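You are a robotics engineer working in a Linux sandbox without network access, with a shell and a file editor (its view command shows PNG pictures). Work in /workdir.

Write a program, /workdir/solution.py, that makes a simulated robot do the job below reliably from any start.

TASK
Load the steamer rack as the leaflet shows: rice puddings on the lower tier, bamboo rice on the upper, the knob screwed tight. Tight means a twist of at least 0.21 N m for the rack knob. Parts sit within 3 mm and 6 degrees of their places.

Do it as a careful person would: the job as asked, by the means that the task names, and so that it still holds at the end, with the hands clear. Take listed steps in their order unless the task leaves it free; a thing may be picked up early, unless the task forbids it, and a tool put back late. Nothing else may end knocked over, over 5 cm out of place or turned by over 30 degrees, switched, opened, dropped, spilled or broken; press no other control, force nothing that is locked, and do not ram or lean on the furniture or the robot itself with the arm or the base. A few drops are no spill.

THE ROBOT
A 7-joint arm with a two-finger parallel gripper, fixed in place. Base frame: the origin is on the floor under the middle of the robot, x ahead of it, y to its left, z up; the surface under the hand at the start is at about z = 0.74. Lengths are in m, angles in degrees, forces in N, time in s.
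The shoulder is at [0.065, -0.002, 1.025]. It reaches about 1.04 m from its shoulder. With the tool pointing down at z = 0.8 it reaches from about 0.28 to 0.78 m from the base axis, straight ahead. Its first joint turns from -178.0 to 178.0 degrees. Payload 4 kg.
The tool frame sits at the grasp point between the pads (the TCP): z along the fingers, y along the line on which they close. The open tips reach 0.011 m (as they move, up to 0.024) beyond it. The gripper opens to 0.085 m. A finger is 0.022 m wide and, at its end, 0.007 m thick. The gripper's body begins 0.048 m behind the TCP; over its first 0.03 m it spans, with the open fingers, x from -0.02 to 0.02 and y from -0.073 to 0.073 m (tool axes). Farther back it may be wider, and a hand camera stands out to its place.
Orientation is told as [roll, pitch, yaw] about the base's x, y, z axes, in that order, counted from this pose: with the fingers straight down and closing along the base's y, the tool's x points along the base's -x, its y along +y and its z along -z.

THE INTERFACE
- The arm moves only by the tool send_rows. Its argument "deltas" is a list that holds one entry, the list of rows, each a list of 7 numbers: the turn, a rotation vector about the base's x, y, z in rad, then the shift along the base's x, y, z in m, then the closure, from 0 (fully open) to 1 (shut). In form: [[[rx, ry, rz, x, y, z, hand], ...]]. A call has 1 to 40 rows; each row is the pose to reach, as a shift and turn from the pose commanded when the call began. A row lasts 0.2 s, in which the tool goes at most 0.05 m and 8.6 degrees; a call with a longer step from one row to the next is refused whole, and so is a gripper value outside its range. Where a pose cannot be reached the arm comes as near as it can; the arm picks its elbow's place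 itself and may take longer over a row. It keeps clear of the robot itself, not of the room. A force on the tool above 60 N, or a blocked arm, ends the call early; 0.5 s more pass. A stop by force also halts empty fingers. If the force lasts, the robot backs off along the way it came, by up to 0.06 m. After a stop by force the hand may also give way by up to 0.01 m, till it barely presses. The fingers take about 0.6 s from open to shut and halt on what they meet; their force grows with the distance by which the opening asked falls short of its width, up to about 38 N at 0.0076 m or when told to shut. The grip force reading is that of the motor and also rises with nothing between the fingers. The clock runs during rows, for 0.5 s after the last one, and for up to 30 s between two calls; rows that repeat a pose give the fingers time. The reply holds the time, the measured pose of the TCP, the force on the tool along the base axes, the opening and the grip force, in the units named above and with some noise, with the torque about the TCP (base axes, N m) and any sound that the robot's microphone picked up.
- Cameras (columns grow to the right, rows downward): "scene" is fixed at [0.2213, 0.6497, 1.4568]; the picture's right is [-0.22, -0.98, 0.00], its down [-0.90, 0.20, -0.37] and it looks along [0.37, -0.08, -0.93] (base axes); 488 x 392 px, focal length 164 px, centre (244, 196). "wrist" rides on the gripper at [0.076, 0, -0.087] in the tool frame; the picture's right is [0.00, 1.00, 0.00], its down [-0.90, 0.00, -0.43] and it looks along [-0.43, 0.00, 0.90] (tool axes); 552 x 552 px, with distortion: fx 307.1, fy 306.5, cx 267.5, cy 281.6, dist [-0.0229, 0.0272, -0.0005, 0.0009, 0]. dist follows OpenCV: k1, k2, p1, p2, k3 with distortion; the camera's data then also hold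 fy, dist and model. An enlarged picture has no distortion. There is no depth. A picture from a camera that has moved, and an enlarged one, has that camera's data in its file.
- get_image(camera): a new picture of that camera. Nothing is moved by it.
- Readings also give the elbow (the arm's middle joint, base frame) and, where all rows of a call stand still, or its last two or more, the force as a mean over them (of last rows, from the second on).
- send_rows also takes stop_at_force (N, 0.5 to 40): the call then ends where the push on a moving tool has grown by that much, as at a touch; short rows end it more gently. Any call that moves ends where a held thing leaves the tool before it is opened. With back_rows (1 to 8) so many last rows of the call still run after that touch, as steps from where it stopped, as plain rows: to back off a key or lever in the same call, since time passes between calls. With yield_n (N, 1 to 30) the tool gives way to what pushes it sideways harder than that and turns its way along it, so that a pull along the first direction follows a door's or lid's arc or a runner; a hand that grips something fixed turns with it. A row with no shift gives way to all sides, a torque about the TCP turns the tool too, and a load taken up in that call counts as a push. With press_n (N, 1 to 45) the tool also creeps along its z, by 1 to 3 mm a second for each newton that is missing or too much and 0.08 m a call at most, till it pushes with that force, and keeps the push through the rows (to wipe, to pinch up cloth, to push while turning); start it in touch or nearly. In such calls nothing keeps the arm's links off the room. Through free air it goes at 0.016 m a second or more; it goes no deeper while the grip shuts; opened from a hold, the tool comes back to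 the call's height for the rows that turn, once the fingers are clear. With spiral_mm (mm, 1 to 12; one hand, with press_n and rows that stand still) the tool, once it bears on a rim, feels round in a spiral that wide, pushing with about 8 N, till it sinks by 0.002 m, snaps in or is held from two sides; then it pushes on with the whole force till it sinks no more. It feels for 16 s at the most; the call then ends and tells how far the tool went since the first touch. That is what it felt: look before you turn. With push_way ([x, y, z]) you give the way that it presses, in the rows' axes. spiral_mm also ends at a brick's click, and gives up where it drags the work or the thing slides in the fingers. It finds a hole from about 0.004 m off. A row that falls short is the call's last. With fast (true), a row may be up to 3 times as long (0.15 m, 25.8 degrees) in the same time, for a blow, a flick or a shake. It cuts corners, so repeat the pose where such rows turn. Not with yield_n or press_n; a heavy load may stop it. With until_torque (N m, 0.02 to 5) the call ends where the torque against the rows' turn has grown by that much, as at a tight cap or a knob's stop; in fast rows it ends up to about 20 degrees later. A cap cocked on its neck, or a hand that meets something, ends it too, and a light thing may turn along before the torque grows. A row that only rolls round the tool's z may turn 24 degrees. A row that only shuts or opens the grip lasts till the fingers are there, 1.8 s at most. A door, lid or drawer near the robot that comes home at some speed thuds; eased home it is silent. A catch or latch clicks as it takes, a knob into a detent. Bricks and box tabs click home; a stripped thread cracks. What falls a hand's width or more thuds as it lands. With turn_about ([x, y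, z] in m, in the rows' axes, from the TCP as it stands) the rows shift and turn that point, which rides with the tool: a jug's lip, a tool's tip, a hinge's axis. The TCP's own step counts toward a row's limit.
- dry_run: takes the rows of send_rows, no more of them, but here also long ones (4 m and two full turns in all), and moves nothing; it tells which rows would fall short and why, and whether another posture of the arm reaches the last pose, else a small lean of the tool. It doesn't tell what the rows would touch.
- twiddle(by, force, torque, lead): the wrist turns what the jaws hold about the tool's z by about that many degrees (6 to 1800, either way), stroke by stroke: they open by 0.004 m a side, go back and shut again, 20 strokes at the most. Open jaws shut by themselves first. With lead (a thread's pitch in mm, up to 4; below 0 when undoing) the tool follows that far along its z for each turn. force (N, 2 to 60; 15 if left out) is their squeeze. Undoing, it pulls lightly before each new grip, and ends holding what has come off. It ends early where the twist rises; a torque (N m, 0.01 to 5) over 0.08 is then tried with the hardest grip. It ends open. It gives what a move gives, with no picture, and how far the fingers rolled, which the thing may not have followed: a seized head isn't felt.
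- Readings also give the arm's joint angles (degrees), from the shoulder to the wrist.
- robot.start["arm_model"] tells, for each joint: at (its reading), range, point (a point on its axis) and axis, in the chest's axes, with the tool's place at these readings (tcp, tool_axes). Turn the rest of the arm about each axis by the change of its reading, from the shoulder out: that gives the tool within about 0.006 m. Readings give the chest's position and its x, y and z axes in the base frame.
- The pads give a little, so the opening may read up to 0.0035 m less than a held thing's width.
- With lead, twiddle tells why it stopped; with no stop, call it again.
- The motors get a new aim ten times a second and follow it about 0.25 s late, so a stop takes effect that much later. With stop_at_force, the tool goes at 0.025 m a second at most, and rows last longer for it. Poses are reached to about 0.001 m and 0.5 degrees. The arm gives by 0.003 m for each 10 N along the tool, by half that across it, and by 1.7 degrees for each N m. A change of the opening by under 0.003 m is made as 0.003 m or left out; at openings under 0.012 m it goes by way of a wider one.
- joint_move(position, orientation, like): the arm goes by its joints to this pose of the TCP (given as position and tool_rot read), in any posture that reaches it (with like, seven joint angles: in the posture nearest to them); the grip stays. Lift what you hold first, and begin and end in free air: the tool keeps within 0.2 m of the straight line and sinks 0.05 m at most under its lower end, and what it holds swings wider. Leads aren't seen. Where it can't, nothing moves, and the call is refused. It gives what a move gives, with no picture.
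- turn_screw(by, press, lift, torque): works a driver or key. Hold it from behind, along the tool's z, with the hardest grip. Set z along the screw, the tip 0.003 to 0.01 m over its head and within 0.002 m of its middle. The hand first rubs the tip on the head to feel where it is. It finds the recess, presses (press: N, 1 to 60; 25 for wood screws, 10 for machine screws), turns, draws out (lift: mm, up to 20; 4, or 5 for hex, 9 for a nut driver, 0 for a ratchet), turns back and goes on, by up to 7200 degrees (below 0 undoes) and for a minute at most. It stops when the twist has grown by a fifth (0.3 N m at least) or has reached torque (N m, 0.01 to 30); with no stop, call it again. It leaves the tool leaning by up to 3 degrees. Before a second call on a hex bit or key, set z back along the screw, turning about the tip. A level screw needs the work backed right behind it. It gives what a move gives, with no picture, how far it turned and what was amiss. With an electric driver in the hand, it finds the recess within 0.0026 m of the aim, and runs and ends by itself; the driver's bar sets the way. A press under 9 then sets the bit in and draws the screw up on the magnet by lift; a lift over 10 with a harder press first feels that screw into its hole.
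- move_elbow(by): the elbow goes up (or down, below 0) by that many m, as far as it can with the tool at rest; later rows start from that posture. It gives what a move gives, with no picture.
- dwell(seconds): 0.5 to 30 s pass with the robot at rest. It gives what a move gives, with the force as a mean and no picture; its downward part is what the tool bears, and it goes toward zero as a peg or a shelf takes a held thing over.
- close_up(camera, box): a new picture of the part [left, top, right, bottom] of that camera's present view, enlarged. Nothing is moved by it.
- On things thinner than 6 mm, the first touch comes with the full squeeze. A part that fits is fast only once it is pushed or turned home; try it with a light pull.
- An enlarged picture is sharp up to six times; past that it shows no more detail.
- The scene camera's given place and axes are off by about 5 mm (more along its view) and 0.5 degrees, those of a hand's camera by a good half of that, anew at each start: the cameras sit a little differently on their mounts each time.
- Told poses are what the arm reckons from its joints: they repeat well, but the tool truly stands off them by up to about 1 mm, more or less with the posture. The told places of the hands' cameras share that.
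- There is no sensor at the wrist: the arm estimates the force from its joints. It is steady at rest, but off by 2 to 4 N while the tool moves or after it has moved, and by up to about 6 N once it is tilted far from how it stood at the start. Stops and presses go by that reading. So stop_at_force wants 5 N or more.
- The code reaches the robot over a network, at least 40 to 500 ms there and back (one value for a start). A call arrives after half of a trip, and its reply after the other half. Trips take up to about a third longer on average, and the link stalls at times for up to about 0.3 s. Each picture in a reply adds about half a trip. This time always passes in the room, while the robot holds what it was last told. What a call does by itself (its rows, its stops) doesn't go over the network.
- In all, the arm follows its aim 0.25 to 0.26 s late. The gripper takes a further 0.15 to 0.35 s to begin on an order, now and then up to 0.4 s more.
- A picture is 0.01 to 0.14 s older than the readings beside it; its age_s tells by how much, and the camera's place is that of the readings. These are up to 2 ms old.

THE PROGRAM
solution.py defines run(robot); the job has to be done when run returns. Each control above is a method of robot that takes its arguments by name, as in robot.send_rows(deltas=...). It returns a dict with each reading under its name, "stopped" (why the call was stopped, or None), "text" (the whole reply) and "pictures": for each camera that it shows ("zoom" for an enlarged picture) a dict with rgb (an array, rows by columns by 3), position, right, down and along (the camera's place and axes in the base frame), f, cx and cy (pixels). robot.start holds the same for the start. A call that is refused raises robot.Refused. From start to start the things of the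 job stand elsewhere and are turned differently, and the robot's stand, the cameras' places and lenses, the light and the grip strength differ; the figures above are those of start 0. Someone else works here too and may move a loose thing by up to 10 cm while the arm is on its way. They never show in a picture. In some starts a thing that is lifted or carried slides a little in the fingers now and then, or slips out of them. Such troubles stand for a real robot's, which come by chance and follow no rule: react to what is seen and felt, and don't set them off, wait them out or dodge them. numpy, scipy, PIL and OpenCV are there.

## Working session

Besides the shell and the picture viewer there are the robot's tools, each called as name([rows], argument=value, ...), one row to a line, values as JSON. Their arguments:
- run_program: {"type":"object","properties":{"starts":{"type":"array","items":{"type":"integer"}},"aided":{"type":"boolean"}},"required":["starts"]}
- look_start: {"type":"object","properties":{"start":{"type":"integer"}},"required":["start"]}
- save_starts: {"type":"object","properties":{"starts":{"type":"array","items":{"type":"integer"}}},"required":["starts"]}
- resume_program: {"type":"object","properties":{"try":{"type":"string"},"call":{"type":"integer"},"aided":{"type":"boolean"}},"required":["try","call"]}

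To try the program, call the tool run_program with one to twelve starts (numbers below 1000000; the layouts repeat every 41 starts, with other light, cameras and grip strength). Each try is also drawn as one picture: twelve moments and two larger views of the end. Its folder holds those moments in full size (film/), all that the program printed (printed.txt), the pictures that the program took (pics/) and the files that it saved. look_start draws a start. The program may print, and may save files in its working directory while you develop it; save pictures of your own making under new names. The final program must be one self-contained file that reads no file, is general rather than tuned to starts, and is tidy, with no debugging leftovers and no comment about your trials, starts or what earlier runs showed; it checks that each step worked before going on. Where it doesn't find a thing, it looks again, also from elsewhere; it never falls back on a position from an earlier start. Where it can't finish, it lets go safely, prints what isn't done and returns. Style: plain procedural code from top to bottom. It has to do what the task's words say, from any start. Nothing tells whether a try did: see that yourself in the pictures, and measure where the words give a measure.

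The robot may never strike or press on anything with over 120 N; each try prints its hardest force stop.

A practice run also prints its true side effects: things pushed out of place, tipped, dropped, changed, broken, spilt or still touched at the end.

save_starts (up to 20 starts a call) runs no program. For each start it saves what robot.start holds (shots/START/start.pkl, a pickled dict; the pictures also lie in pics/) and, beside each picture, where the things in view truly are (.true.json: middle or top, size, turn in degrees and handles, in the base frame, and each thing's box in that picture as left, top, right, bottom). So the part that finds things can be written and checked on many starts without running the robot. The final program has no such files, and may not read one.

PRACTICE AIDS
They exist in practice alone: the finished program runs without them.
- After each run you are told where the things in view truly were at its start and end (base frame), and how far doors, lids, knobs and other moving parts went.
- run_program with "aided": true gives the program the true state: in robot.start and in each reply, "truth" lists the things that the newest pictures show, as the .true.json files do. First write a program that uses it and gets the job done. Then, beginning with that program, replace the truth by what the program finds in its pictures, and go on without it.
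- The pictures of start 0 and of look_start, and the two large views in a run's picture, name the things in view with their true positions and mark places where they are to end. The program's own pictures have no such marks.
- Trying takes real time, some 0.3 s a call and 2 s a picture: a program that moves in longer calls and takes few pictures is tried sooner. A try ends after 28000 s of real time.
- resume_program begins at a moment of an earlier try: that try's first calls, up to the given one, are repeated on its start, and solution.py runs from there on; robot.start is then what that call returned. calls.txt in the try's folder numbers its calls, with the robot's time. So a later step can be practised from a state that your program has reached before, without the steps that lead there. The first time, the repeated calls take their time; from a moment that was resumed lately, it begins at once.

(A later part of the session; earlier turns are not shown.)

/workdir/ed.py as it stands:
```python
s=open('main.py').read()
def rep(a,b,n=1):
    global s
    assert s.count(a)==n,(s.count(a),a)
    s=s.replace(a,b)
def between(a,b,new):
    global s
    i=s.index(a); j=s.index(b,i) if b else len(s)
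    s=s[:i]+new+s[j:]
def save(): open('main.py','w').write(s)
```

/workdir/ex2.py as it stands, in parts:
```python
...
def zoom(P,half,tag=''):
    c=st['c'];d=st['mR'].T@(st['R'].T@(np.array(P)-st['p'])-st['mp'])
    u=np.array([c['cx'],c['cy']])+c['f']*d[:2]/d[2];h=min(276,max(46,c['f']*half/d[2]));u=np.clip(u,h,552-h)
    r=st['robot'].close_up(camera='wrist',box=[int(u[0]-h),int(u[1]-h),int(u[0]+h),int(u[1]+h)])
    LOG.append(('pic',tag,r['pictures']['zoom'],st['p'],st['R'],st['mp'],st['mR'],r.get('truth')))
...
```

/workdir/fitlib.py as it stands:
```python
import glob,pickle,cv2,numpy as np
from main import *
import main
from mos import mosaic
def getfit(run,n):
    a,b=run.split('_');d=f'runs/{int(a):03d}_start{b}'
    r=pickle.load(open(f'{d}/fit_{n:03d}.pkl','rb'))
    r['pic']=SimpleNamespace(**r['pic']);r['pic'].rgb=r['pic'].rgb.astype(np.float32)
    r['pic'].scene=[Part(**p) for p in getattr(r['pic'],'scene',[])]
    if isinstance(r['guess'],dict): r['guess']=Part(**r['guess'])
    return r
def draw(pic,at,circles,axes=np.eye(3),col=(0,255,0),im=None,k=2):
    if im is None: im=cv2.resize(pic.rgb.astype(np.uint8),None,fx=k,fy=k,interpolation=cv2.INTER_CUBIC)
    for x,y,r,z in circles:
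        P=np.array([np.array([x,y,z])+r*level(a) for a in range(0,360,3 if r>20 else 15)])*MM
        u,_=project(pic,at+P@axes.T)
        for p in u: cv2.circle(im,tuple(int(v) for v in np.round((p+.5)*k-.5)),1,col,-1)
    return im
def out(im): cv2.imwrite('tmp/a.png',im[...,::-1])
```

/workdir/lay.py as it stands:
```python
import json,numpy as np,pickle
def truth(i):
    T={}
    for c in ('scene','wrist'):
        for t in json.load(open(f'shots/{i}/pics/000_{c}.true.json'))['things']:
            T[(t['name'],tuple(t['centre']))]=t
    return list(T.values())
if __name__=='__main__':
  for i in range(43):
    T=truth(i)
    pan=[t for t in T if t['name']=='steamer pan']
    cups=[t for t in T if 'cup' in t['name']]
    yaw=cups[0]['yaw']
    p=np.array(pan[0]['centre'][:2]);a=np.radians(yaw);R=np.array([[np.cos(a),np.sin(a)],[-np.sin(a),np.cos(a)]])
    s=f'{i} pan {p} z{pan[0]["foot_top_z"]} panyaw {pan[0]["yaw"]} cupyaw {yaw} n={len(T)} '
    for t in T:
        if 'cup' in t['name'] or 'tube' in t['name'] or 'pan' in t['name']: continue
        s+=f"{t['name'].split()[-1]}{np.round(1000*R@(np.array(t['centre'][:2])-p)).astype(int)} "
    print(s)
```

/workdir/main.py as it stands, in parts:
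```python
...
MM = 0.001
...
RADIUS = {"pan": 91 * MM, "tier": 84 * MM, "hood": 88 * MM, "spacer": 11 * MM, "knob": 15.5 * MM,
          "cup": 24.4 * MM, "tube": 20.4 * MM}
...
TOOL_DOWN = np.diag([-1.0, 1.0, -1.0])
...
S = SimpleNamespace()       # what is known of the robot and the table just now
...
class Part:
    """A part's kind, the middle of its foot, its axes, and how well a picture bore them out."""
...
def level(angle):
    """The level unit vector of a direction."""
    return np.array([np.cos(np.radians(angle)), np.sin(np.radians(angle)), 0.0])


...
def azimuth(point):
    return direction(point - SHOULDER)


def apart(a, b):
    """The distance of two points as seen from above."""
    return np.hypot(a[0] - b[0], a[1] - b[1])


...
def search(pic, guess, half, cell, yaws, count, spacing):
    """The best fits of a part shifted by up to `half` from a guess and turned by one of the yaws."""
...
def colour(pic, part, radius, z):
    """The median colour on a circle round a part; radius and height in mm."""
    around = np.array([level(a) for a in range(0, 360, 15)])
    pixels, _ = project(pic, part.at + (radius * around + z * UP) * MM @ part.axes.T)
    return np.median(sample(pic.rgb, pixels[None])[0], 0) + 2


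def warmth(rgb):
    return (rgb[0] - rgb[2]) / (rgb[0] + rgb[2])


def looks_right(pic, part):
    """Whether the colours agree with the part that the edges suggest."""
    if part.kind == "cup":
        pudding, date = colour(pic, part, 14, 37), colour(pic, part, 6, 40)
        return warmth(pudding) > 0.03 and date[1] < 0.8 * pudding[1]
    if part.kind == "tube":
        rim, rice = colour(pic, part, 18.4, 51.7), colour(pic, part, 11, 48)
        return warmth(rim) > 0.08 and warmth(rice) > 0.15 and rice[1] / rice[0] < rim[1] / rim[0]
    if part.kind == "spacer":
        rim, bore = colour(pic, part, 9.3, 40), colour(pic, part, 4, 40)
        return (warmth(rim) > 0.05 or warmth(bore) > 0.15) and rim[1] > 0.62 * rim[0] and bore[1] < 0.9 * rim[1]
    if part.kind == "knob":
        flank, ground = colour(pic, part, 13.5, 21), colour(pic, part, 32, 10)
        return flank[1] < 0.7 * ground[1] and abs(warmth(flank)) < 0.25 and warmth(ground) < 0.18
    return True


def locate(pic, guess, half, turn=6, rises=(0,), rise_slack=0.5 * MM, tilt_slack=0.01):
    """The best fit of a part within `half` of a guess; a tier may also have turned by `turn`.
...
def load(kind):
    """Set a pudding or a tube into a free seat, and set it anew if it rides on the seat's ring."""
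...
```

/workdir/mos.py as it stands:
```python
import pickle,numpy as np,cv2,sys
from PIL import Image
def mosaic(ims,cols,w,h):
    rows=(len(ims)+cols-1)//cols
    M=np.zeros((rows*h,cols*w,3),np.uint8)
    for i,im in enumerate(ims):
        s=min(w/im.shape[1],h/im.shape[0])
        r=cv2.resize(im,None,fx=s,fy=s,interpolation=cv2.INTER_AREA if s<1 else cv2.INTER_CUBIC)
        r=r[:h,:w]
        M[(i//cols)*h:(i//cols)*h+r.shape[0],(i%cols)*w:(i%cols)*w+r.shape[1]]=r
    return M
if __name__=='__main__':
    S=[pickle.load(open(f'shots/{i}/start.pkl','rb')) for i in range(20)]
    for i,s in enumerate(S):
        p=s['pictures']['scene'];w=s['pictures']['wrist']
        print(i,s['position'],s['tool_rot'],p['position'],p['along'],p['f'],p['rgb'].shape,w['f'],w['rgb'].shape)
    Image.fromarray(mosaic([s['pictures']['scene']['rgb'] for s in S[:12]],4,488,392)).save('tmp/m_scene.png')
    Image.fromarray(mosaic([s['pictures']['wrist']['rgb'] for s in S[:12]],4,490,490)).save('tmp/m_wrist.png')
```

run_program(starts=[153,154,155,156,157,158,160,161,162,163])

```text
start 153: the program ran to its end; ended at 1194 s after 490 calls; force stops 0; side effects: none; picture: runs/024_start153/film.png
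truly, at the start (base frame, m): steamer pan middle [0.424, 0.51, 0.843], turned -45.0 degrees; steamer tier middle [0.181, 0.523, 0.754], turned -46.0 degrees; rice pudding cup middle [0.418, 0.257, 0.765], turned -43.0 degrees; rice pudding cup middle [0.539, 0.146, 0.765], turned -43.0 degrees; rice pudding cup middle [0.531, 0.259, 0.765], turned -43.0 degrees; rice pudding cup middle [0.584, 0.317, 0.765], turned -43.0 degrees; rice pudding cup middle [0.576, 0.429, 0.765], turned -43.0 degrees; brass spacer middle [0.373, 0.661, 0.76], turned 101.0 degrees; steamer tier middle [0.243, 0.768, 0.754], turned 11.0 degrees; bamboo rice tube middle [0.478, 0.202, 0.77], turned -43.0 degrees; bamboo rice tube middle [0.471, 0.314, 0.77], turned -43.0 degrees; bamboo rice tube middle [0.592, 0.204, 0.77], turned -43.0 degrees; bamboo rice tube middle [0.523, 0.372, 0.77], turned -43.0 degrees; bamboo rice tube middle [0.644, 0.261, 0.77], turned -43.0 degrees; brass spacer middle [0.312, 0.416, 0.76], turned 107.0 degrees; drip hood middle [0.02, 0.678, 0.757], turned -44.0 degrees
truly, at the end (base frame, m): steamer pan middle [0.424, 0.51, 0.843], turned -45.0 degrees; steamer tier middle [0.425, 0.51, 0.85], turned -34.0 degrees; rice pudding cup middle [0.37, 0.525, 0.792], turned -7.0 degrees; steamer tier middle [0.425, 0.51, 0.782], turned -33.0 degrees; bamboo rice tube middle [0.37, 0.525, 0.865], turned -17.0 degrees; drip hood middle [0.425, 0.51, 0.913], turned -83.0 degrees; rack knob middle [0.424, 0.51, 0.942], turned 72.0 degrees
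The rack is loaded and its knob is tight.

start 154: the program ran to its end; ended at 1343 s after 479 calls; force stops 0; side effects: none; picture: runs/024_start154/film.png
truly, at the start (base frame, m): steamer pan middle [0.358, 0.479, 0.843], turned -45.0 degrees; steamer tier middle [0.155, 0.492, 0.754], turned -45.0 degrees; rice pudding cup middle [0.361, 0.231, 0.765], turned -43.0 degrees; rice pudding cup middle [0.482, 0.119, 0.765], turned -43.0 degrees; rice pudding cup middle [0.475, 0.232, 0.765], turned -43.0 degrees; rice pudding cup middle [0.528, 0.29, 0.765], turned -43.0 degrees; rice pudding cup middle [0.521, 0.402, 0.765], turned -43.0 degrees; brass spacer middle [0.277, 0.321, 0.76], turned -105.0 degrees; steamer tier middle [0.249, 0.733, 0.754], turned 60.0 degrees; bamboo rice tube middle [0.422, 0.175, 0.77], turned -43.0 degrees; bamboo rice tube middle [0.415, 0.288, 0.77], turned -43.0 degrees; bamboo rice tube middle [0.535, 0.177, 0.77], turned -43.0 degrees; bamboo rice tube middle [0.468, 0.345, 0.77], turned -43.0 degrees; bamboo rice tube middle [0.588, 0.234, 0.77], turned -43.0 degrees; brass spacer middle [0.217, 0.31, 0.76], turned -163.0 degrees; drip hood middle [0.013, 0.645, 0.757], turned 145.0 degrees
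truly, at the end (base frame, m): steamer pan middle [0.358, 0.478, 0.843], turned -45.0 degrees; steamer tier middle [0.359, 0.477, 0.85], turned -38.0 degrees; rice pudding cup middle [0.325, 0.432, 0.792], turned -33.0 degrees; steamer tier middle [0.359, 0.478, 0.782], turned 36.0 degrees; bamboo rice tube middle [0.323, 0.433, 0.865], turned -19.0 degrees; drip hood middle [0.359, 0.478, 0.913], turned 103.0 degrees; rack knob middle [0.358, 0.478, 0.942], turned 165.0 degrees; pudding tray middle [0.501, 0.261, 0.746], turned -43.0 degrees
The rack is loaded and its knob is tight.

start 155: the program ran to its end; ended at 1345 s after 545 calls; force stops 0; side effects: none; picture: runs/024_start155/film.png
truly, at the start (base frame, m): steamer pan middle [0.485, 0.466, 0.843], turned -42.0 degrees; steamer tier middle [0.261, 0.457, 0.754], turned -45.0 degrees; rice pudding cup middle [0.464, 0.203, 0.765], turned -51.0 degrees; rice pudding cup middle [0.568, 0.075, 0.765], turned -51.0 degrees; rice pudding cup middle [0.577, 0.188, 0.765], turned -51.0 degrees; rice pudding cup middle [0.637, 0.237, 0.765], turned -51.0 degrees; rice pudding cup middle [0.646, 0.35, 0.765], turned -51.0 degrees; brass spacer middle [0.097, 0.465, 0.76], turned 122.0 degrees; steamer tier middle [0.457, 0.74, 0.754], turned -58.0 degrees; bamboo rice tube middle [0.516, 0.139, 0.77], turned -51.0 degrees; bamboo rice tube middle [0.525, 0.252, 0.77], turned -51.0 degrees; bamboo rice tube middle [0.628, 0.124, 0.77], turned -51.0 degrees; bamboo rice tube middle [0.586, 0.301, 0.77], turned -51.0 degrees; bamboo rice tube middle [0.689, 0.173, 0.77], turned -51.0 degrees; brass spacer middle [0.36, 0.324, 0.76], turned -8.0 degrees; drip hood middle [0.114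, 0.629, 0.757], turned -50.0 degrees
truly, at the end (base frame, m): steamer pan middle [0.486, 0.466, 0.843], turned -43.0 degrees; drip hood middle [0.486, 0.466, 0.913], turned -87.0 degrees; rack knob middle [0.486, 0.466, 0.942], turned 174.0 degrees
tube: the tube slipped out of the fingers
spacer: the spacer is not where it was
spacer: the spacer is not where it was
The rack is loaded and its knob is tight.

start 156: the program ran to its end; ended at 1501 s after 546 calls; force stops 0; side effects: none; picture: runs/024_start156/film.png
truly, at the start (base frame, m): steamer pan middle [0.444, 0.365, 0.843], turned -46.0 degrees; steamer tier middle [0.229, 0.33, 0.754], turned -52.0 degrees; rice pudding cup middle [0.424, 0.096, 0.765], turned -46.0 degrees; rice pudding cup middle [0.537, -0.022, 0.765], turned -46.0 degrees; rice pudding cup middle [0.537, 0.091, 0.765], turned -46.0 degrees; rice pudding cup middle [0.593, 0.145, 0.765], turned -46.0 degrees; rice pudding cup middle [0.592, 0.258, 0.765], turned -46.0 degrees; brass spacer middle [0.315, 0.143, 0.76], turned -26.0 degrees; steamer tier middle [0.33, 0.697, 0.754], turned -132.0 degrees; bamboo rice tube middle [0.48, 0.037, 0.77], turned -46.0 degrees; bamboo rice tube middle [0.48, 0.15, 0.77], turned -46.0 degrees; bamboo rice tube middle [0.593, 0.032, 0.77], turned -46.0 degrees; bamboo rice tube middle [0.536, 0.204, 0.77], turned -46.0 degrees; bamboo rice tube middle [0.65, 0.086, 0.77], turned -46.0 degrees; brass spacer middle [0.299, 0.472, 0.76], turned -168.0 degrees; drip hood middle [0.059, 0.49, 0.757], turned -47.0 degrees
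truly, at the end (base frame, m): steamer pan middle [0.444, 0.365, 0.843], turned -46.0 degrees; steamer tier middle [0.444, 0.363, 0.782], turned -48.0 degrees; steamer tier middle [0.443, 0.364, 0.85], turned 177.0 degrees; drip hood middle [0.444, 0.364, 0.913], turned -93.0 degrees; rack knob middle [0.444, 0.365, 0.942], turned 135.0 degrees
cup: the cup slipped out of the fingers
tube: the tube slipped out of the fingers
The rack is loaded and its knob is tight.

start 157: the program ran to its end; ended at 1436 s after 549 calls; force stops 0; side effects: none; picture: runs/024_start157/film.png
truly, at the start (base frame, m): steamer pan middle [0.5, 0.479, 0.843], turned -45.0 degrees; steamer tier middle [0.318, 0.522, 0.754], turned -47.0 degrees; rice pudding cup middle [0.502, 0.226, 0.765], turned -47.0 degrees; rice pudding cup middle [0.613, 0.105, 0.765], turned -47.0 degrees; rice pudding cup middle [0.615, 0.218, 0.765], turned -47.0 degrees; rice pudding cup middle [0.673, 0.271, 0.765], turned -47.0 degrees; rice pudding cup middle [0.675, 0.384, 0.765], turned -47.0 degrees; brass spacer middle [0.345, 0.349, 0.76], turned 142.0 degrees; steamer tier middle [0.469, 0.763, 0.754], turned -150.0 degrees; bamboo rice tube middle [0.558, 0.165, 0.77], turned -47.0 degrees; bamboo rice tube middle [0.56, 0.278, 0.77], turned -47.0 degrees; bamboo rice tube middle [0.671, 0.158, 0.77], turned -47.0 degrees; bamboo rice tube middle [0.617, 0.331, 0.77], turned -47.0 degrees; bamboo rice tube middle [0.728, 0.211, 0.77], turned -47.0 degrees; brass spacer middle [0.38, 0.423, 0.76], turned 121.0 degrees; drip hood middle [0.138, 0.659, 0.757], turned 40.0 degrees
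truly, at the end (base frame, m): steamer pan middle [0.5, 0.479, 0.843], turned -45.0 degrees; steamer tier middle [0.501, 0.478, 0.782], turned -41.0 degrees; rice pudding cup middle [0.447, 0.502, 0.792], turned -14.0 degrees; steamer tier middle [0.499, 0.479, 0.85], turned 175.0 degrees; bamboo rice tube middle [0.447, 0.501, 0.865], turned -20.0 degrees; drip hood middle [0.5, 0.479, 0.913], turned 7.0 degrees; rack knob middle [0.5, 0.479, 0.942], turned -170.0 degrees
tube: the tube is not where it was
spacer: the spacer slipped out of the fingers
The rack is loaded and its knob is tight.

start 158: the program ran to its end; ended at 1166 s after 502 calls; force stops 0; side effects: none; picture: runs/024_start158/film.png
truly, at the start (base frame, m): steamer pan middle [0.394, 0.443, 0.843], turned -45.0 degrees; steamer tier middle [0.191, 0.457, 0.754], turned -45.0 degrees; rice pudding cup middle [0.389, 0.204, 0.765], turned -46.0 degrees; rice pudding cup middle [0.503, 0.087, 0.765], turned -46.0 degrees; rice pudding cup middle [0.502, 0.2, 0.765], turned -46.0 degrees; rice pudding cup middle [0.558, 0.255, 0.765], turned -46.0 degrees; rice pudding cup middle [0.556, 0.368, 0.765], turned -46.0 degrees; brass spacer middle [0.32, 0.313, 0.76], turned 42.0 degrees; steamer tier middle [0.268, 0.743, 0.754], turned 130.0 degrees; bamboo rice tube middle [0.446, 0.146, 0.77], turned -46.0 degrees; bamboo rice tube middle [0.445, 0.259, 0.77], turned -46.0 degrees; bamboo rice tube middle [0.559, 0.142, 0.77], turned -46.0 degrees; bamboo rice tube middle [0.5, 0.313, 0.77], turned -46.0 degrees; bamboo rice tube middle [0.615, 0.196, 0.77], turned -46.0 degrees; brass spacer middle [0.232, 0.282, 0.76], turned 2.0 degrees; drip hood middle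 [0.036, 0.611, 0.757], turned 139.0 degrees
truly, at the end (base frame, m): steamer pan middle [0.395, 0.443, 0.843], turned -45.0 degrees; steamer tier middle [0.396, 0.442, 0.85], turned -51.0 degrees; rice pudding cup middle [0.361, 0.398, 0.792], turned -16.0 degrees; steamer tier middle [0.395, 0.444, 0.782], turned 108.0 degrees; drip hood middle [0.395, 0.443, 0.913], turned 100.0 degrees; rack knob middle [0.395, 0.443, 0.942], turned 119.0 degrees
cup: the cup is not where it was
The rack is loaded and its knob is tight.

start 160: the program ran to its end; ended at 1378 s after 545 calls; force stops 0; side effects: none; picture: runs/024_start160/film.png
truly, at the start (base frame, m): steamer pan middle [0.389, 0.558, 0.843], turned -45.0 degrees; steamer tier middle [0.177, 0.516, 0.754], turned -46.0 degrees; rice pudding cup middle [0.395, 0.271, 0.765], turned -45.0 degrees; rice pudding cup middle [0.511, 0.155, 0.765], turned -45.0 degrees; rice pudding cup middle [0.508, 0.268, 0.765], turned -45.0 degrees; rice pudding cup middle [0.564, 0.323, 0.765], turned -45.0 degrees; rice pudding cup middle [0.561, 0.436, 0.765], turned -45.0 degrees; brass spacer middle [0.309, 0.239, 0.76], turned -75.0 degrees; steamer tier middle [0.312, 0.791, 0.754], turned -120.0 degrees; bamboo rice tube middle [0.453, 0.213, 0.77], turned -45.0 degrees; bamboo rice tube middle [0.45, 0.326, 0.77], turned -45.0 degrees; bamboo rice tube middle [0.566, 0.21, 0.77], turned -45.0 degrees; bamboo rice tube middle [0.506, 0.381, 0.77], turned -45.0 degrees; bamboo rice tube middle [0.621, 0.265, 0.77], turned -45.0 degrees; brass spacer middle [0.257, 0.385, 0.76], turned 94.0 degrees; drip hood middle [0.039, 0.694, 0.757], turned -32.0 degrees
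truly, at the end (base frame, m): drip hood middle [0.39, 0.558, 0.913], turned -60.0 degrees; rack knob middle [0.389, 0.558, 0.942], turned 131.0 degrees
cup: the cup is not where it was
spacer: the spacer is not where it was
spacer: the spacer is not where it was
spacer: the spacer is not where it was
The rack is loaded and its knob is tight.

start 161: the program ran to its end; ended at 1186 s after 484 calls; force stops 0; side effects: none; picture: runs/024_start161/film.png
truly, at the start (base frame, m): steamer pan middle [0.458, 0.422, 0.843], turned -40.0 degrees; steamer tier middle [0.216, 0.413, 0.754], turned -47.0 degrees; rice pudding cup middle [0.42, 0.136, 0.765], turned -45.0 degrees; rice pudding cup middle [0.536, 0.02, 0.765], turned -45.0 degrees; rice pudding cup middle [0.533, 0.133, 0.765], turned -45.0 degrees; rice pudding cup middle [0.588, 0.188, 0.765], turned -45.0 degrees; rice pudding cup middle [0.586, 0.302, 0.765], turned -45.0 degrees; brass spacer middle [0.261, 0.291, 0.76], turned -51.0 degrees; steamer tier middle [0.304, 0.621, 0.754], turned -48.0 degrees; bamboo rice tube middle [0.478, 0.078, 0.77], turned -45.0 degrees; bamboo rice tube middle [0.475, 0.191, 0.77], turned -45.0 degrees; bamboo rice tube middle [0.591, 0.075, 0.77], turned -45.0 degrees; bamboo rice tube middle [0.53, 0.246, 0.77], turned -45.0 degrees; bamboo rice tube middle [0.647, 0.13, 0.77], turned -45.0 degrees; brass spacer middle [0.35, 0.247, 0.76], turned 160.0 degrees; drip hood middle [0.076, 0.561, 0.757], turned -51.0 degrees
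truly, at the end (base frame, m): steamer pan middle [0.458, 0.422, 0.843], turned -40.0 degrees; steamer tier middle [0.459, 0.421, 0.782], turned -44.0 degrees; rice pudding cup middle [0.419, 0.381, 0.792], turned -32.0 degrees; steamer tier middle [0.458, 0.421, 0.85], turned -117.0 degrees; bamboo rice tube middle [0.419, 0.381, 0.865], turned -16.0 degrees; drip hood middle [0.458, 0.422, 0.913], turned -93.0 degrees; rack knob middle [0.458, 0.422, 0.942], turned 174.0 degrees
The rack is loaded and its knob is tight.

start 162: the program ran to its end; ended at 1177 s after 509 calls; force stops 0; side effects: none; picture: runs/024_start162/film.png
truly, at the start (base frame, m): steamer pan middle [0.359, 0.441, 0.843], turned -44.0 degrees; steamer tier middle [0.157, 0.498, 0.754], turned -46.0 degrees; rice pudding cup middle [0.36, 0.211, 0.765], turned -46.0 degrees; rice pudding cup middle [0.474, 0.093, 0.765], turned -46.0 degrees; rice pudding cup middle [0.473, 0.207, 0.765], turned -46.0 degrees; rice pudding cup middle [0.529, 0.261, 0.765], turned -46.0 degrees; rice pudding cup middle [0.528, 0.374, 0.765], turned -46.0 degrees; brass spacer middle [0.312, 0.308, 0.76], turned -60.0 degrees; steamer tier middle [0.268, 0.847, 0.754], turned -153.0 degrees; bamboo rice tube middle [0.417, 0.152, 0.77], turned -46.0 degrees; bamboo rice tube middle [0.416, 0.265, 0.77], turned -46.0 degrees; bamboo rice tube middle [0.53, 0.148, 0.77], turned -46.0 degrees; bamboo rice tube middle [0.472, 0.32, 0.77], turned -46.0 degrees; bamboo rice tube middle [0.586, 0.202, 0.77], turned -46.0 degrees; brass spacer middle [0.37, 0.608, 0.76], turned 152.0 degrees; drip hood middle [0.027, 0.679, 0.757], turned 42.0 degrees
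truly, at the end (base frame, m): steamer pan middle [0.359, 0.44, 0.843], turned -44.0 degrees; steamer tier middle [0.36, 0.44, 0.85], turned -48.0 degrees; steamer tier middle [0.358, 0.44, 0.782], turned 175.0 degrees; drip hood middle [0.359, 0.441, 0.913], turned -1.0 degrees; rack knob middle [0.359, 0.44, 0.942], turned 157.0 degrees; pudding tray middle [0.501, 0.234, 0.746], turned -46.0 degrees
tube: the tube is not where it was
The rack is loaded and its knob is tight.

start 163: the program ran to its end; ended at 1267 s after 514 calls; force stops 0; side effects: none; picture: runs/024_start163/film.png
truly, at the start (base frame, m): steamer pan middle [0.507, 0.475, 0.843], turned -46.0 degrees; steamer tier middle [0.293, 0.5, 0.754], turned -44.0 degrees; rice pudding cup middle [0.503, 0.231, 0.765], turned -47.0 degrees; rice pudding cup middle [0.614, 0.11, 0.765], turned -47.0 degrees; rice pudding cup middle [0.616, 0.223, 0.765], turned -47.0 degrees; rice pudding cup middle [0.673, 0.276, 0.765], turned -47.0 degrees; rice pudding cup middle [0.675, 0.389, 0.765], turned -47.0 degrees; brass spacer middle [0.371, 0.413, 0.76], turned 130.0 degrees; steamer tier middle [0.355, 0.834, 0.754], turned 105.0 degrees; bamboo rice tube middle [0.558, 0.17, 0.77], turned -47.0 degrees; bamboo rice tube middle [0.56, 0.283, 0.77], turned -47.0 degrees; bamboo rice tube middle [0.671, 0.163, 0.77], turned -47.0 degrees; bamboo rice tube middle [0.618, 0.336, 0.77], turned -47.0 degrees; bamboo rice tube middle [0.729, 0.215, 0.77], turned -47.0 degrees; brass spacer middle [0.351, 0.334, 0.76], turned -142.0 degrees; drip hood middle [0.181, 0.665, 0.757], turned -49.0 degrees
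truly, at the end (base frame, m): steamer pan middle [0.507, 0.475, 0.843], turned -46.0 degrees; steamer tier middle [0.508, 0.474, 0.782], turned -42.0 degrees; steamer tier middle [0.507, 0.475, 0.85], turned 101.0 degrees; drip hood middle [0.507, 0.475, 0.913], turned -81.0 degrees; rack knob middle [0.507, 0.475, 0.942], turned -108.0 degrees
spacer: the spacer is not where it was
The rack is loaded and its knob is tight.
```

View /workdir/runs/024_start160/film.png

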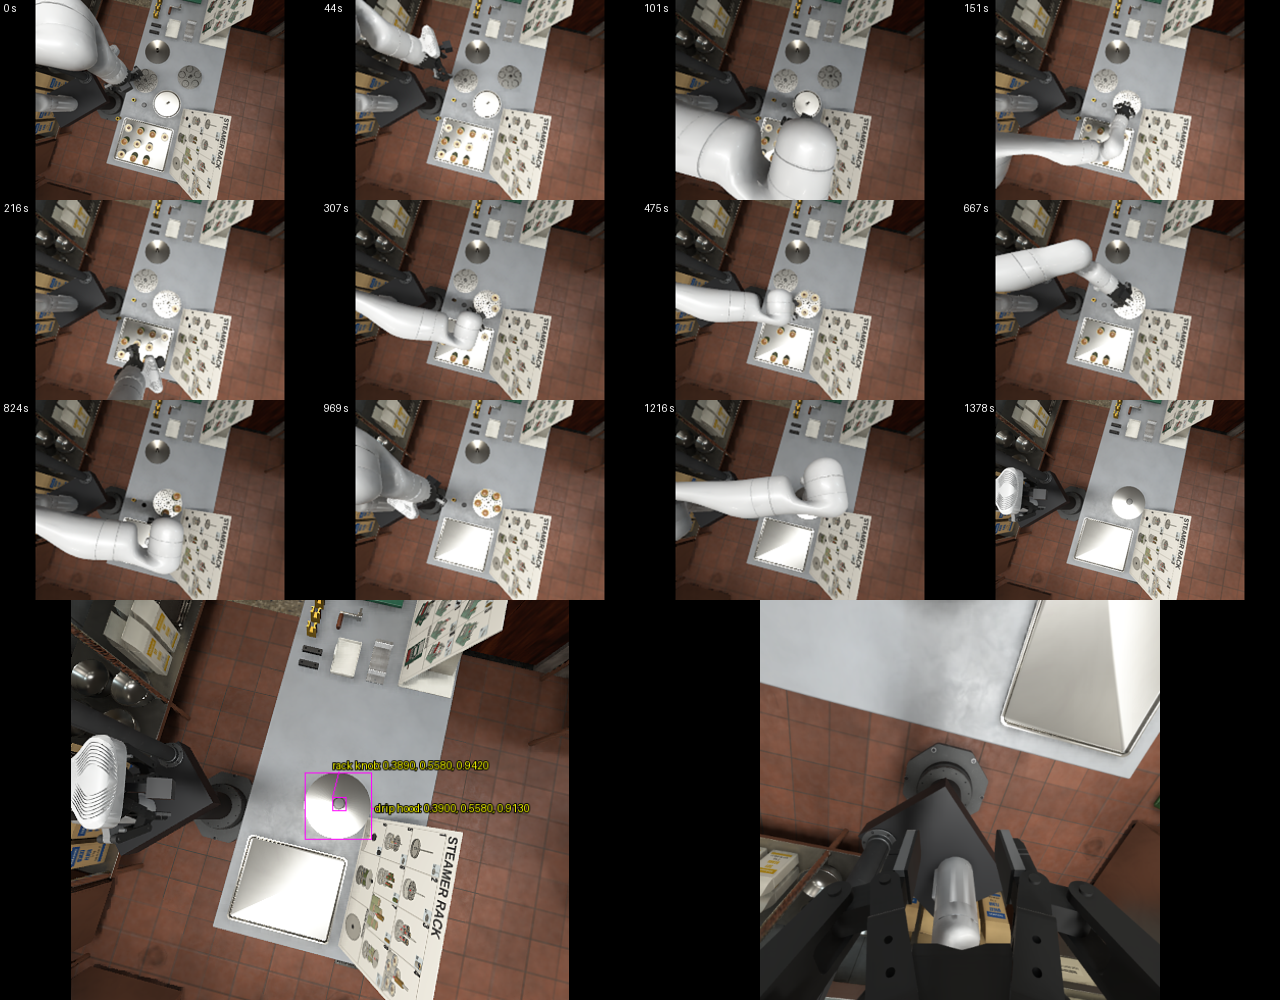

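```bash
cd /workdir && ls runs/024_start160/pics | grep png | sed -n '40,52p' | tr '\n' ' '; cat > tile.py <<'E'
import sys,cv2,numpy as np,glob
ims=[]
for a in sys.argv[1:]:
    s,n=a.split(':');f=glob.glob(f'runs/0{s.split("_")[0]}_start{s.split("_")[1]}/pics/{int(n):03d}_*.png')
    im=cv2.resize(cv2.imread(f[0]),(300,300)) if f else np.zeros((300,300,3),np.uint8)
    cv2.putText(im,a,(4,18),0,0.55,(0,255,255),2);ims.append(im)
while len(ims)%5: ims.append(ims[0]*0)
cv2.imwrite('tmp/a.png',np.vstack([np.hstack(ims[i:i+5]) for i in range(0,len(ims),5)]))
E
python tile.py 24_160:{223,231,235,249,251} 24_160:{437,440,445,447,453} 24_155:{430,433,442,445,450}
```

```text
172_zoom.png 177_zoom.png 185_zoom.png 188_zoom.png 191_zoom.png 194_zoom.png 197_zoom.png 199_zoom.png 203_zoom.png 206_zoom.png 212_zoom.png 213_zoom.png 217_zoom.png 
```

View /workdir/tmp/a.png

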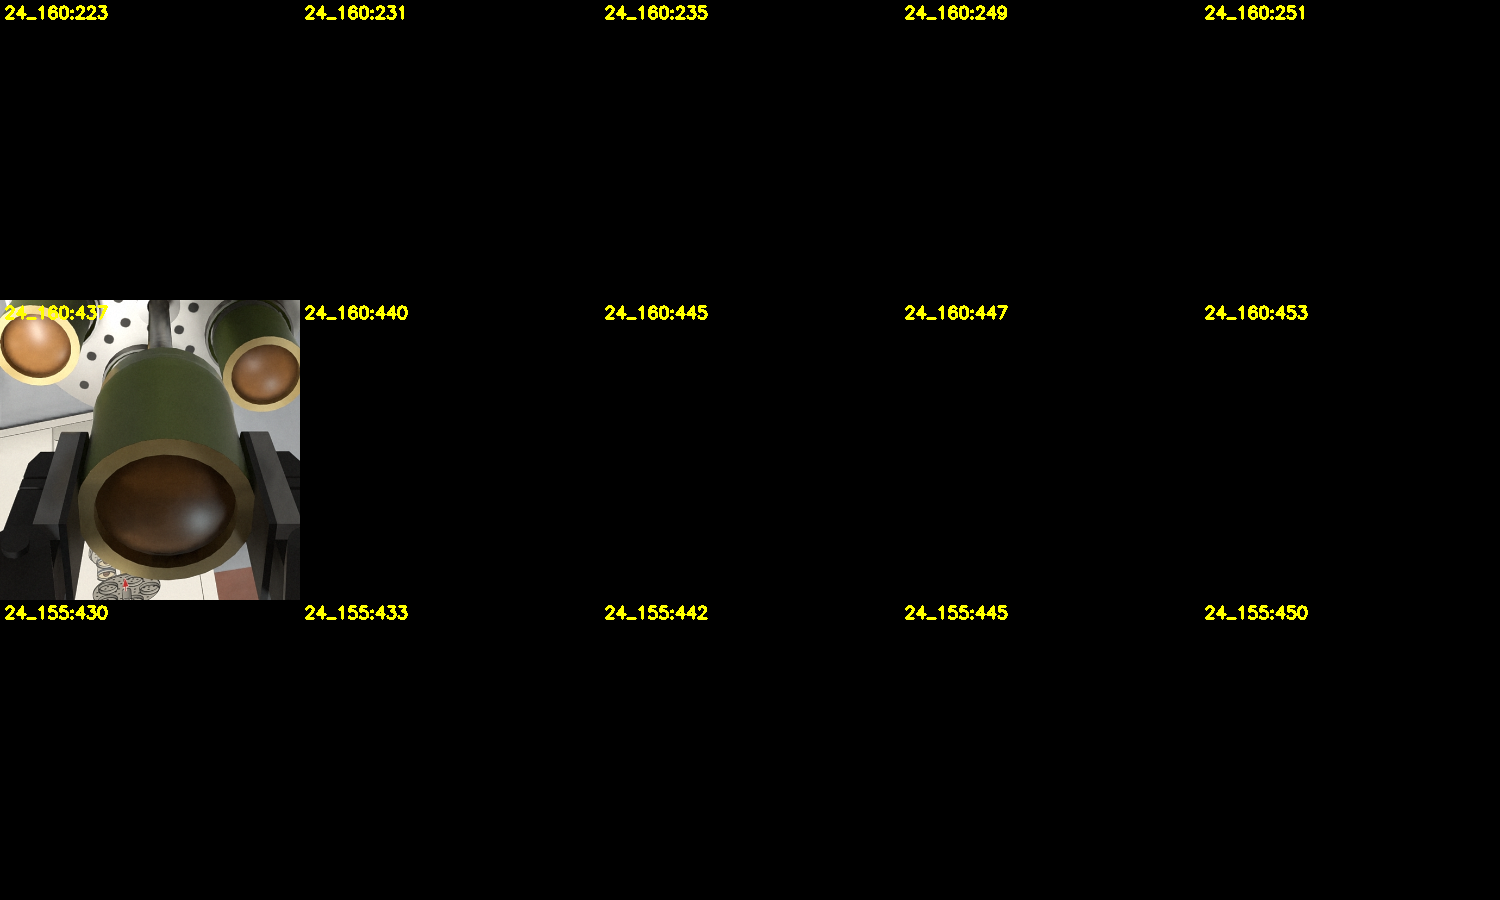

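```bash
cd /workdir && cat > tile.py <<'E'
import sys,cv2,numpy as np,glob
def picfile(s,n):
    d=f'runs/0{s.split("_")[0]}_start{s.split("_")[1]}'
    calls=[int(l.split()[0]) for l in open(d+'/calls.txt') if 'close_up' in l]
    files=sorted(glob.glob(d+'/pics/*zoom.png'));assert len(files)==len(calls),(len(files),len(calls))
    return files[calls.index(int(n))]
if __name__=='__main__':
    ims=[]
    for a in sys.argv[1:]:
        im=cv2.resize(cv2.imread(picfile(*a.split(':'))),(300,300),interpolation=cv2.INTER_AREA)
        cv2.putText(im,a,(4,18),0,0.55,(0,255,255),2);ims.append(im)
    while len(ims)%5: ims.append(ims[0]*0)
    cv2.imwrite('tmp/a.png',np.vstack([np.hstack(ims[i:i+5]) for i in range(0,len(ims),5)]))
E
python tile.py 24_160:{219,223,231,235,249} 24_160:{433,437,440,445,447} 24_155:{426,430,438,442,450}
```

```text
(no output)
```

View /workdir/tmp/a.png

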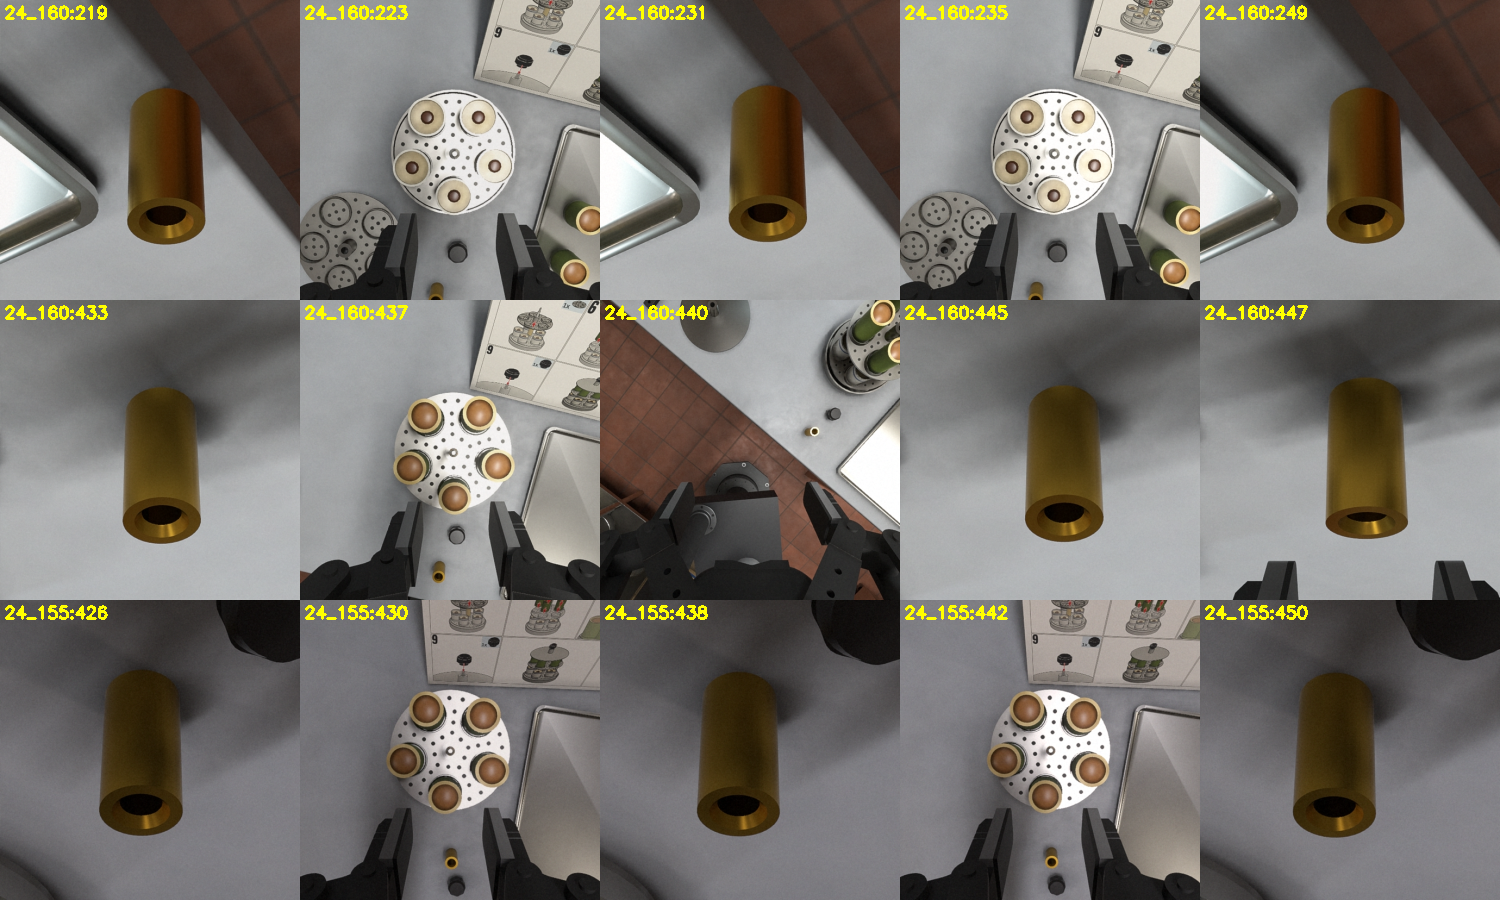

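```bash
cd /workdir && cat > t_col.py <<'E'
import json,re,glob
from fitlib import *
from tile import picfile
from PIL import Image
np.set_printoptions(suppress=True,linewidth=200,precision=2)
def feats(pic,p):
    if p.kind=='cup':
        a,b=colour(pic,p,14,37),colour(pic,p,6,40);return [warmth(a),b[1]/a[1]]
    if p.kind=='tube':
        a,b=colour(pic,p,18.4,51.7),colour(pic,p,11,48);return [warmth(a),warmth(b),b[1]/b[0]-a[1]/a[0]]
    if p.kind=='spacer':
        a,b=colour(pic,p,9.3,40),colour(pic,p,4,40);return [warmth(a),warmth(b),a[1]/a[0],b[1]/a[1]]
    a,b=colour(pic,p,13.5,21),colour(pic,p,32,10);return [a[1]/b[1],warmth(a),warmth(b)]
for s,n,xy in [('24_160',219,(.309,.239)),('24_160',231,(.309,.239)),('24_160',249,(.309,.239)),('24_160',433,(.257,.385)),('24_155',426,(.36,.324)),('24_155',438,(.36,.324)),('24_155',450,(.36,.324))]:
    f=picfile(s,n);j=json.load(open(f[:-4]+'.json'));at=np.array(j['position'])
    pic=SimpleNamespace(rgb=np.asarray(Image.open(f).convert('RGB'),np.float32),f=j['f'],centre=np.array([j['cx'],j['cy']])-.5,at=at,axes=np.array([j['right'],j['down'],j['along']]).T,scene=[],tcp=at+[0,0,.3],tool=TOOL_DOWN,gap=.036)
    p=locate(pic,Part('spacer',np.array([*xy,.74]),np.eye(3)),0.012,rise_slack=3*MM);print(s,n,round(p.score,2),np.array(feats(pic,p)),looks_right(pic,p))
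F={}
for d in sorted(glob.glob('runs/*_start*/log.txt')):
    run=f"{int(d[5:8])}_{d.split('start')[1].split('/')[0]}";last=-5
    for l in open(d):
        m=re.search(r'FIT#(\d+) approach (cup|tube|spacer|knob) s=([\d.]+)',l)
        if not m or float(m[3])<0.5: continue
        if int(m[1])==last+1: continue
        last=int(m[1]);r=getfit(run,last);F.setdefault(m[2],[]).append(feats(r['pic'],Part(**r['fit'])))
for k,v in F.items(): print(k,len(v));print(np.percentile(v,[0,5,50,95,100],axis=0).T)
E
python t_col.py 2>&1 | grep -v Warn
```

```text
24_160 219 0.91 [0.66 0.65 0.71 0.93] False
24_160 231 0.91 [0.64 0.66 0.73 0.9 ] False
24_160 249 0.9 [0.64 0.71 0.72 0.83] True
24_160 433 0.93 [0.68 0.67 0.7  1.  ] False
24_155 426 0.85 [0.69 0.76 0.7  0.94] False
24_155 438 0.85 [0.68 0.77 0.72 0.97] False
24_155 450 0.87 [0.65 0.75 0.74 0.9 ] True
cup 175
[[0.1  0.13 0.19 0.23 0.26]
 [0.36 0.38 0.43 0.47 0.49]]
spacer 70
[[0.43 0.49 0.59 0.69 0.73]
 [0.56 0.62 0.71 0.78 0.82]
 [0.69 0.71 0.76 0.86 0.98]
 [0.14 0.17 0.49 0.74 0.87]]
tube 168
[[ 0.2   0.23  0.27  0.31  0.33]
 [ 0.29  0.33  0.39  0.44  0.48]
 [-0.22 -0.19 -0.17 -0.13 -0.12]]
knob 34
[[ 0.22  0.25  0.29  0.33  0.38]
 [-0.06 -0.05  0.01  0.08  0.11]
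 [-0.08 -0.07 -0.01  0.04  0.04]]
```

```bash
cd /workdir && python - <<'E'
from ed import *
rep('''colour(pic, part, 4, 40)''','''colour(pic, part, 4, 37.5)''')
save()
E
sed -i 's/colour(pic,p,4,40)/colour(pic,p,4,37.5)/; s/(cup|tube|spacer|knob)/(spacer)/' t_col.py
cat > t_sv.py <<'E'
import json,re,glob
from fitlib import *
from lay import truth
from PIL import Image
S.table=.74;cv2.setNumThreads(1)
def ok(pic,p,z):
    rim,bore=colour(pic,p,9.3,40),colour(pic,p,4,z)
    return (warmth(rim)>.05 or warmth(bore)>.15) and rim[1]>.62*rim[0] and bore[1]<.9*rim[1]
R=[]
for d in sorted(glob.glob('runs/02[24]_start*')+glob.glob('runs/019_start*')):
    T=[np.array(t['centre']) for t in truth(int(d.split('start')[1])%41) if 'spacer' in t['name']]
    if len(T)<2: continue
    for f in sorted(glob.glob(d+'/pics/*zoom.png'))[:20]:
        j=json.load(open(f[:-4]+'.json'))
        if j['f']>330 or j['along'][2]>-.98: continue
        at=np.array(j['position'])
        pic=SimpleNamespace(rgb=np.asarray(Image.open(f).convert('RGB'),np.float32),f=j['f'],centre=np.array([j['cx'],j['cy']])-.5,at=at,axes=np.array([j['right'],j['down'],j['along']]).T)
        for p in search(pic,Part('spacer',np.array([*at[:2],.74])+.1*level(azimuth(at)),np.eye(3)),.36,MM,(0,),10,RADIUS['spacer']):
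            if p.score>.4: R.append((min(apart(p.at,t) for t in T)<.012,p.score,ok(pic,p,40),ok(pic,p,37.5)))
R=np.array(R)
for real in(1,0):
    for lo in(.4,.65):
        m=(R[:,0]==real)&(R[:,1]>lo);print('real' if real else 'false',f'score>{lo}',m.sum(),'pass old',int(R[m,2].sum()),'new',int(R[m,3].sum()))
E
(python t_col.py > tmp/o1 2>&1 & python t_sv.py > tmp/o2 2>&1; wait); cat tmp/o1 tmp/o2 | grep -v Warn
```

```text
24_160 219 0.91 [0.66 0.77 0.71 0.14] True
24_160 231 0.91 [0.64 0.78 0.73 0.16] True
24_160 249 0.9 [0.64 0.77 0.72 0.13] True
24_160 433 0.93 [0.68 0.75 0.7  0.13] True
24_155 426 0.85 [0.69 0.46 0.7  0.08] True
24_155 438 0.85 [0.68 0.51 0.72 0.09] True
24_155 450 0.87 [0.65 0.45 0.74 0.07] True
spacer 70
[[0.43 0.49 0.59 0.69 0.73]
 [0.38 0.52 0.65 0.76 0.79]
 [0.69 0.71 0.76 0.86 0.98]
 [0.02 0.03 0.07 0.12 0.14]]
real score>0.4 266 pass old 266 new 266
real score>0.65 212 pass old 212 new 212
false score>0.4 189 pass old 78 new 78
false score>0.65 0 pass old 0 new 0
```

```bash
cd /workdir && cp main.py solution.py && python -c "import solution" && md5sum solution.py
```

```text
2e48210a6d696f163cb29c76f006ad6c  solution.py
```

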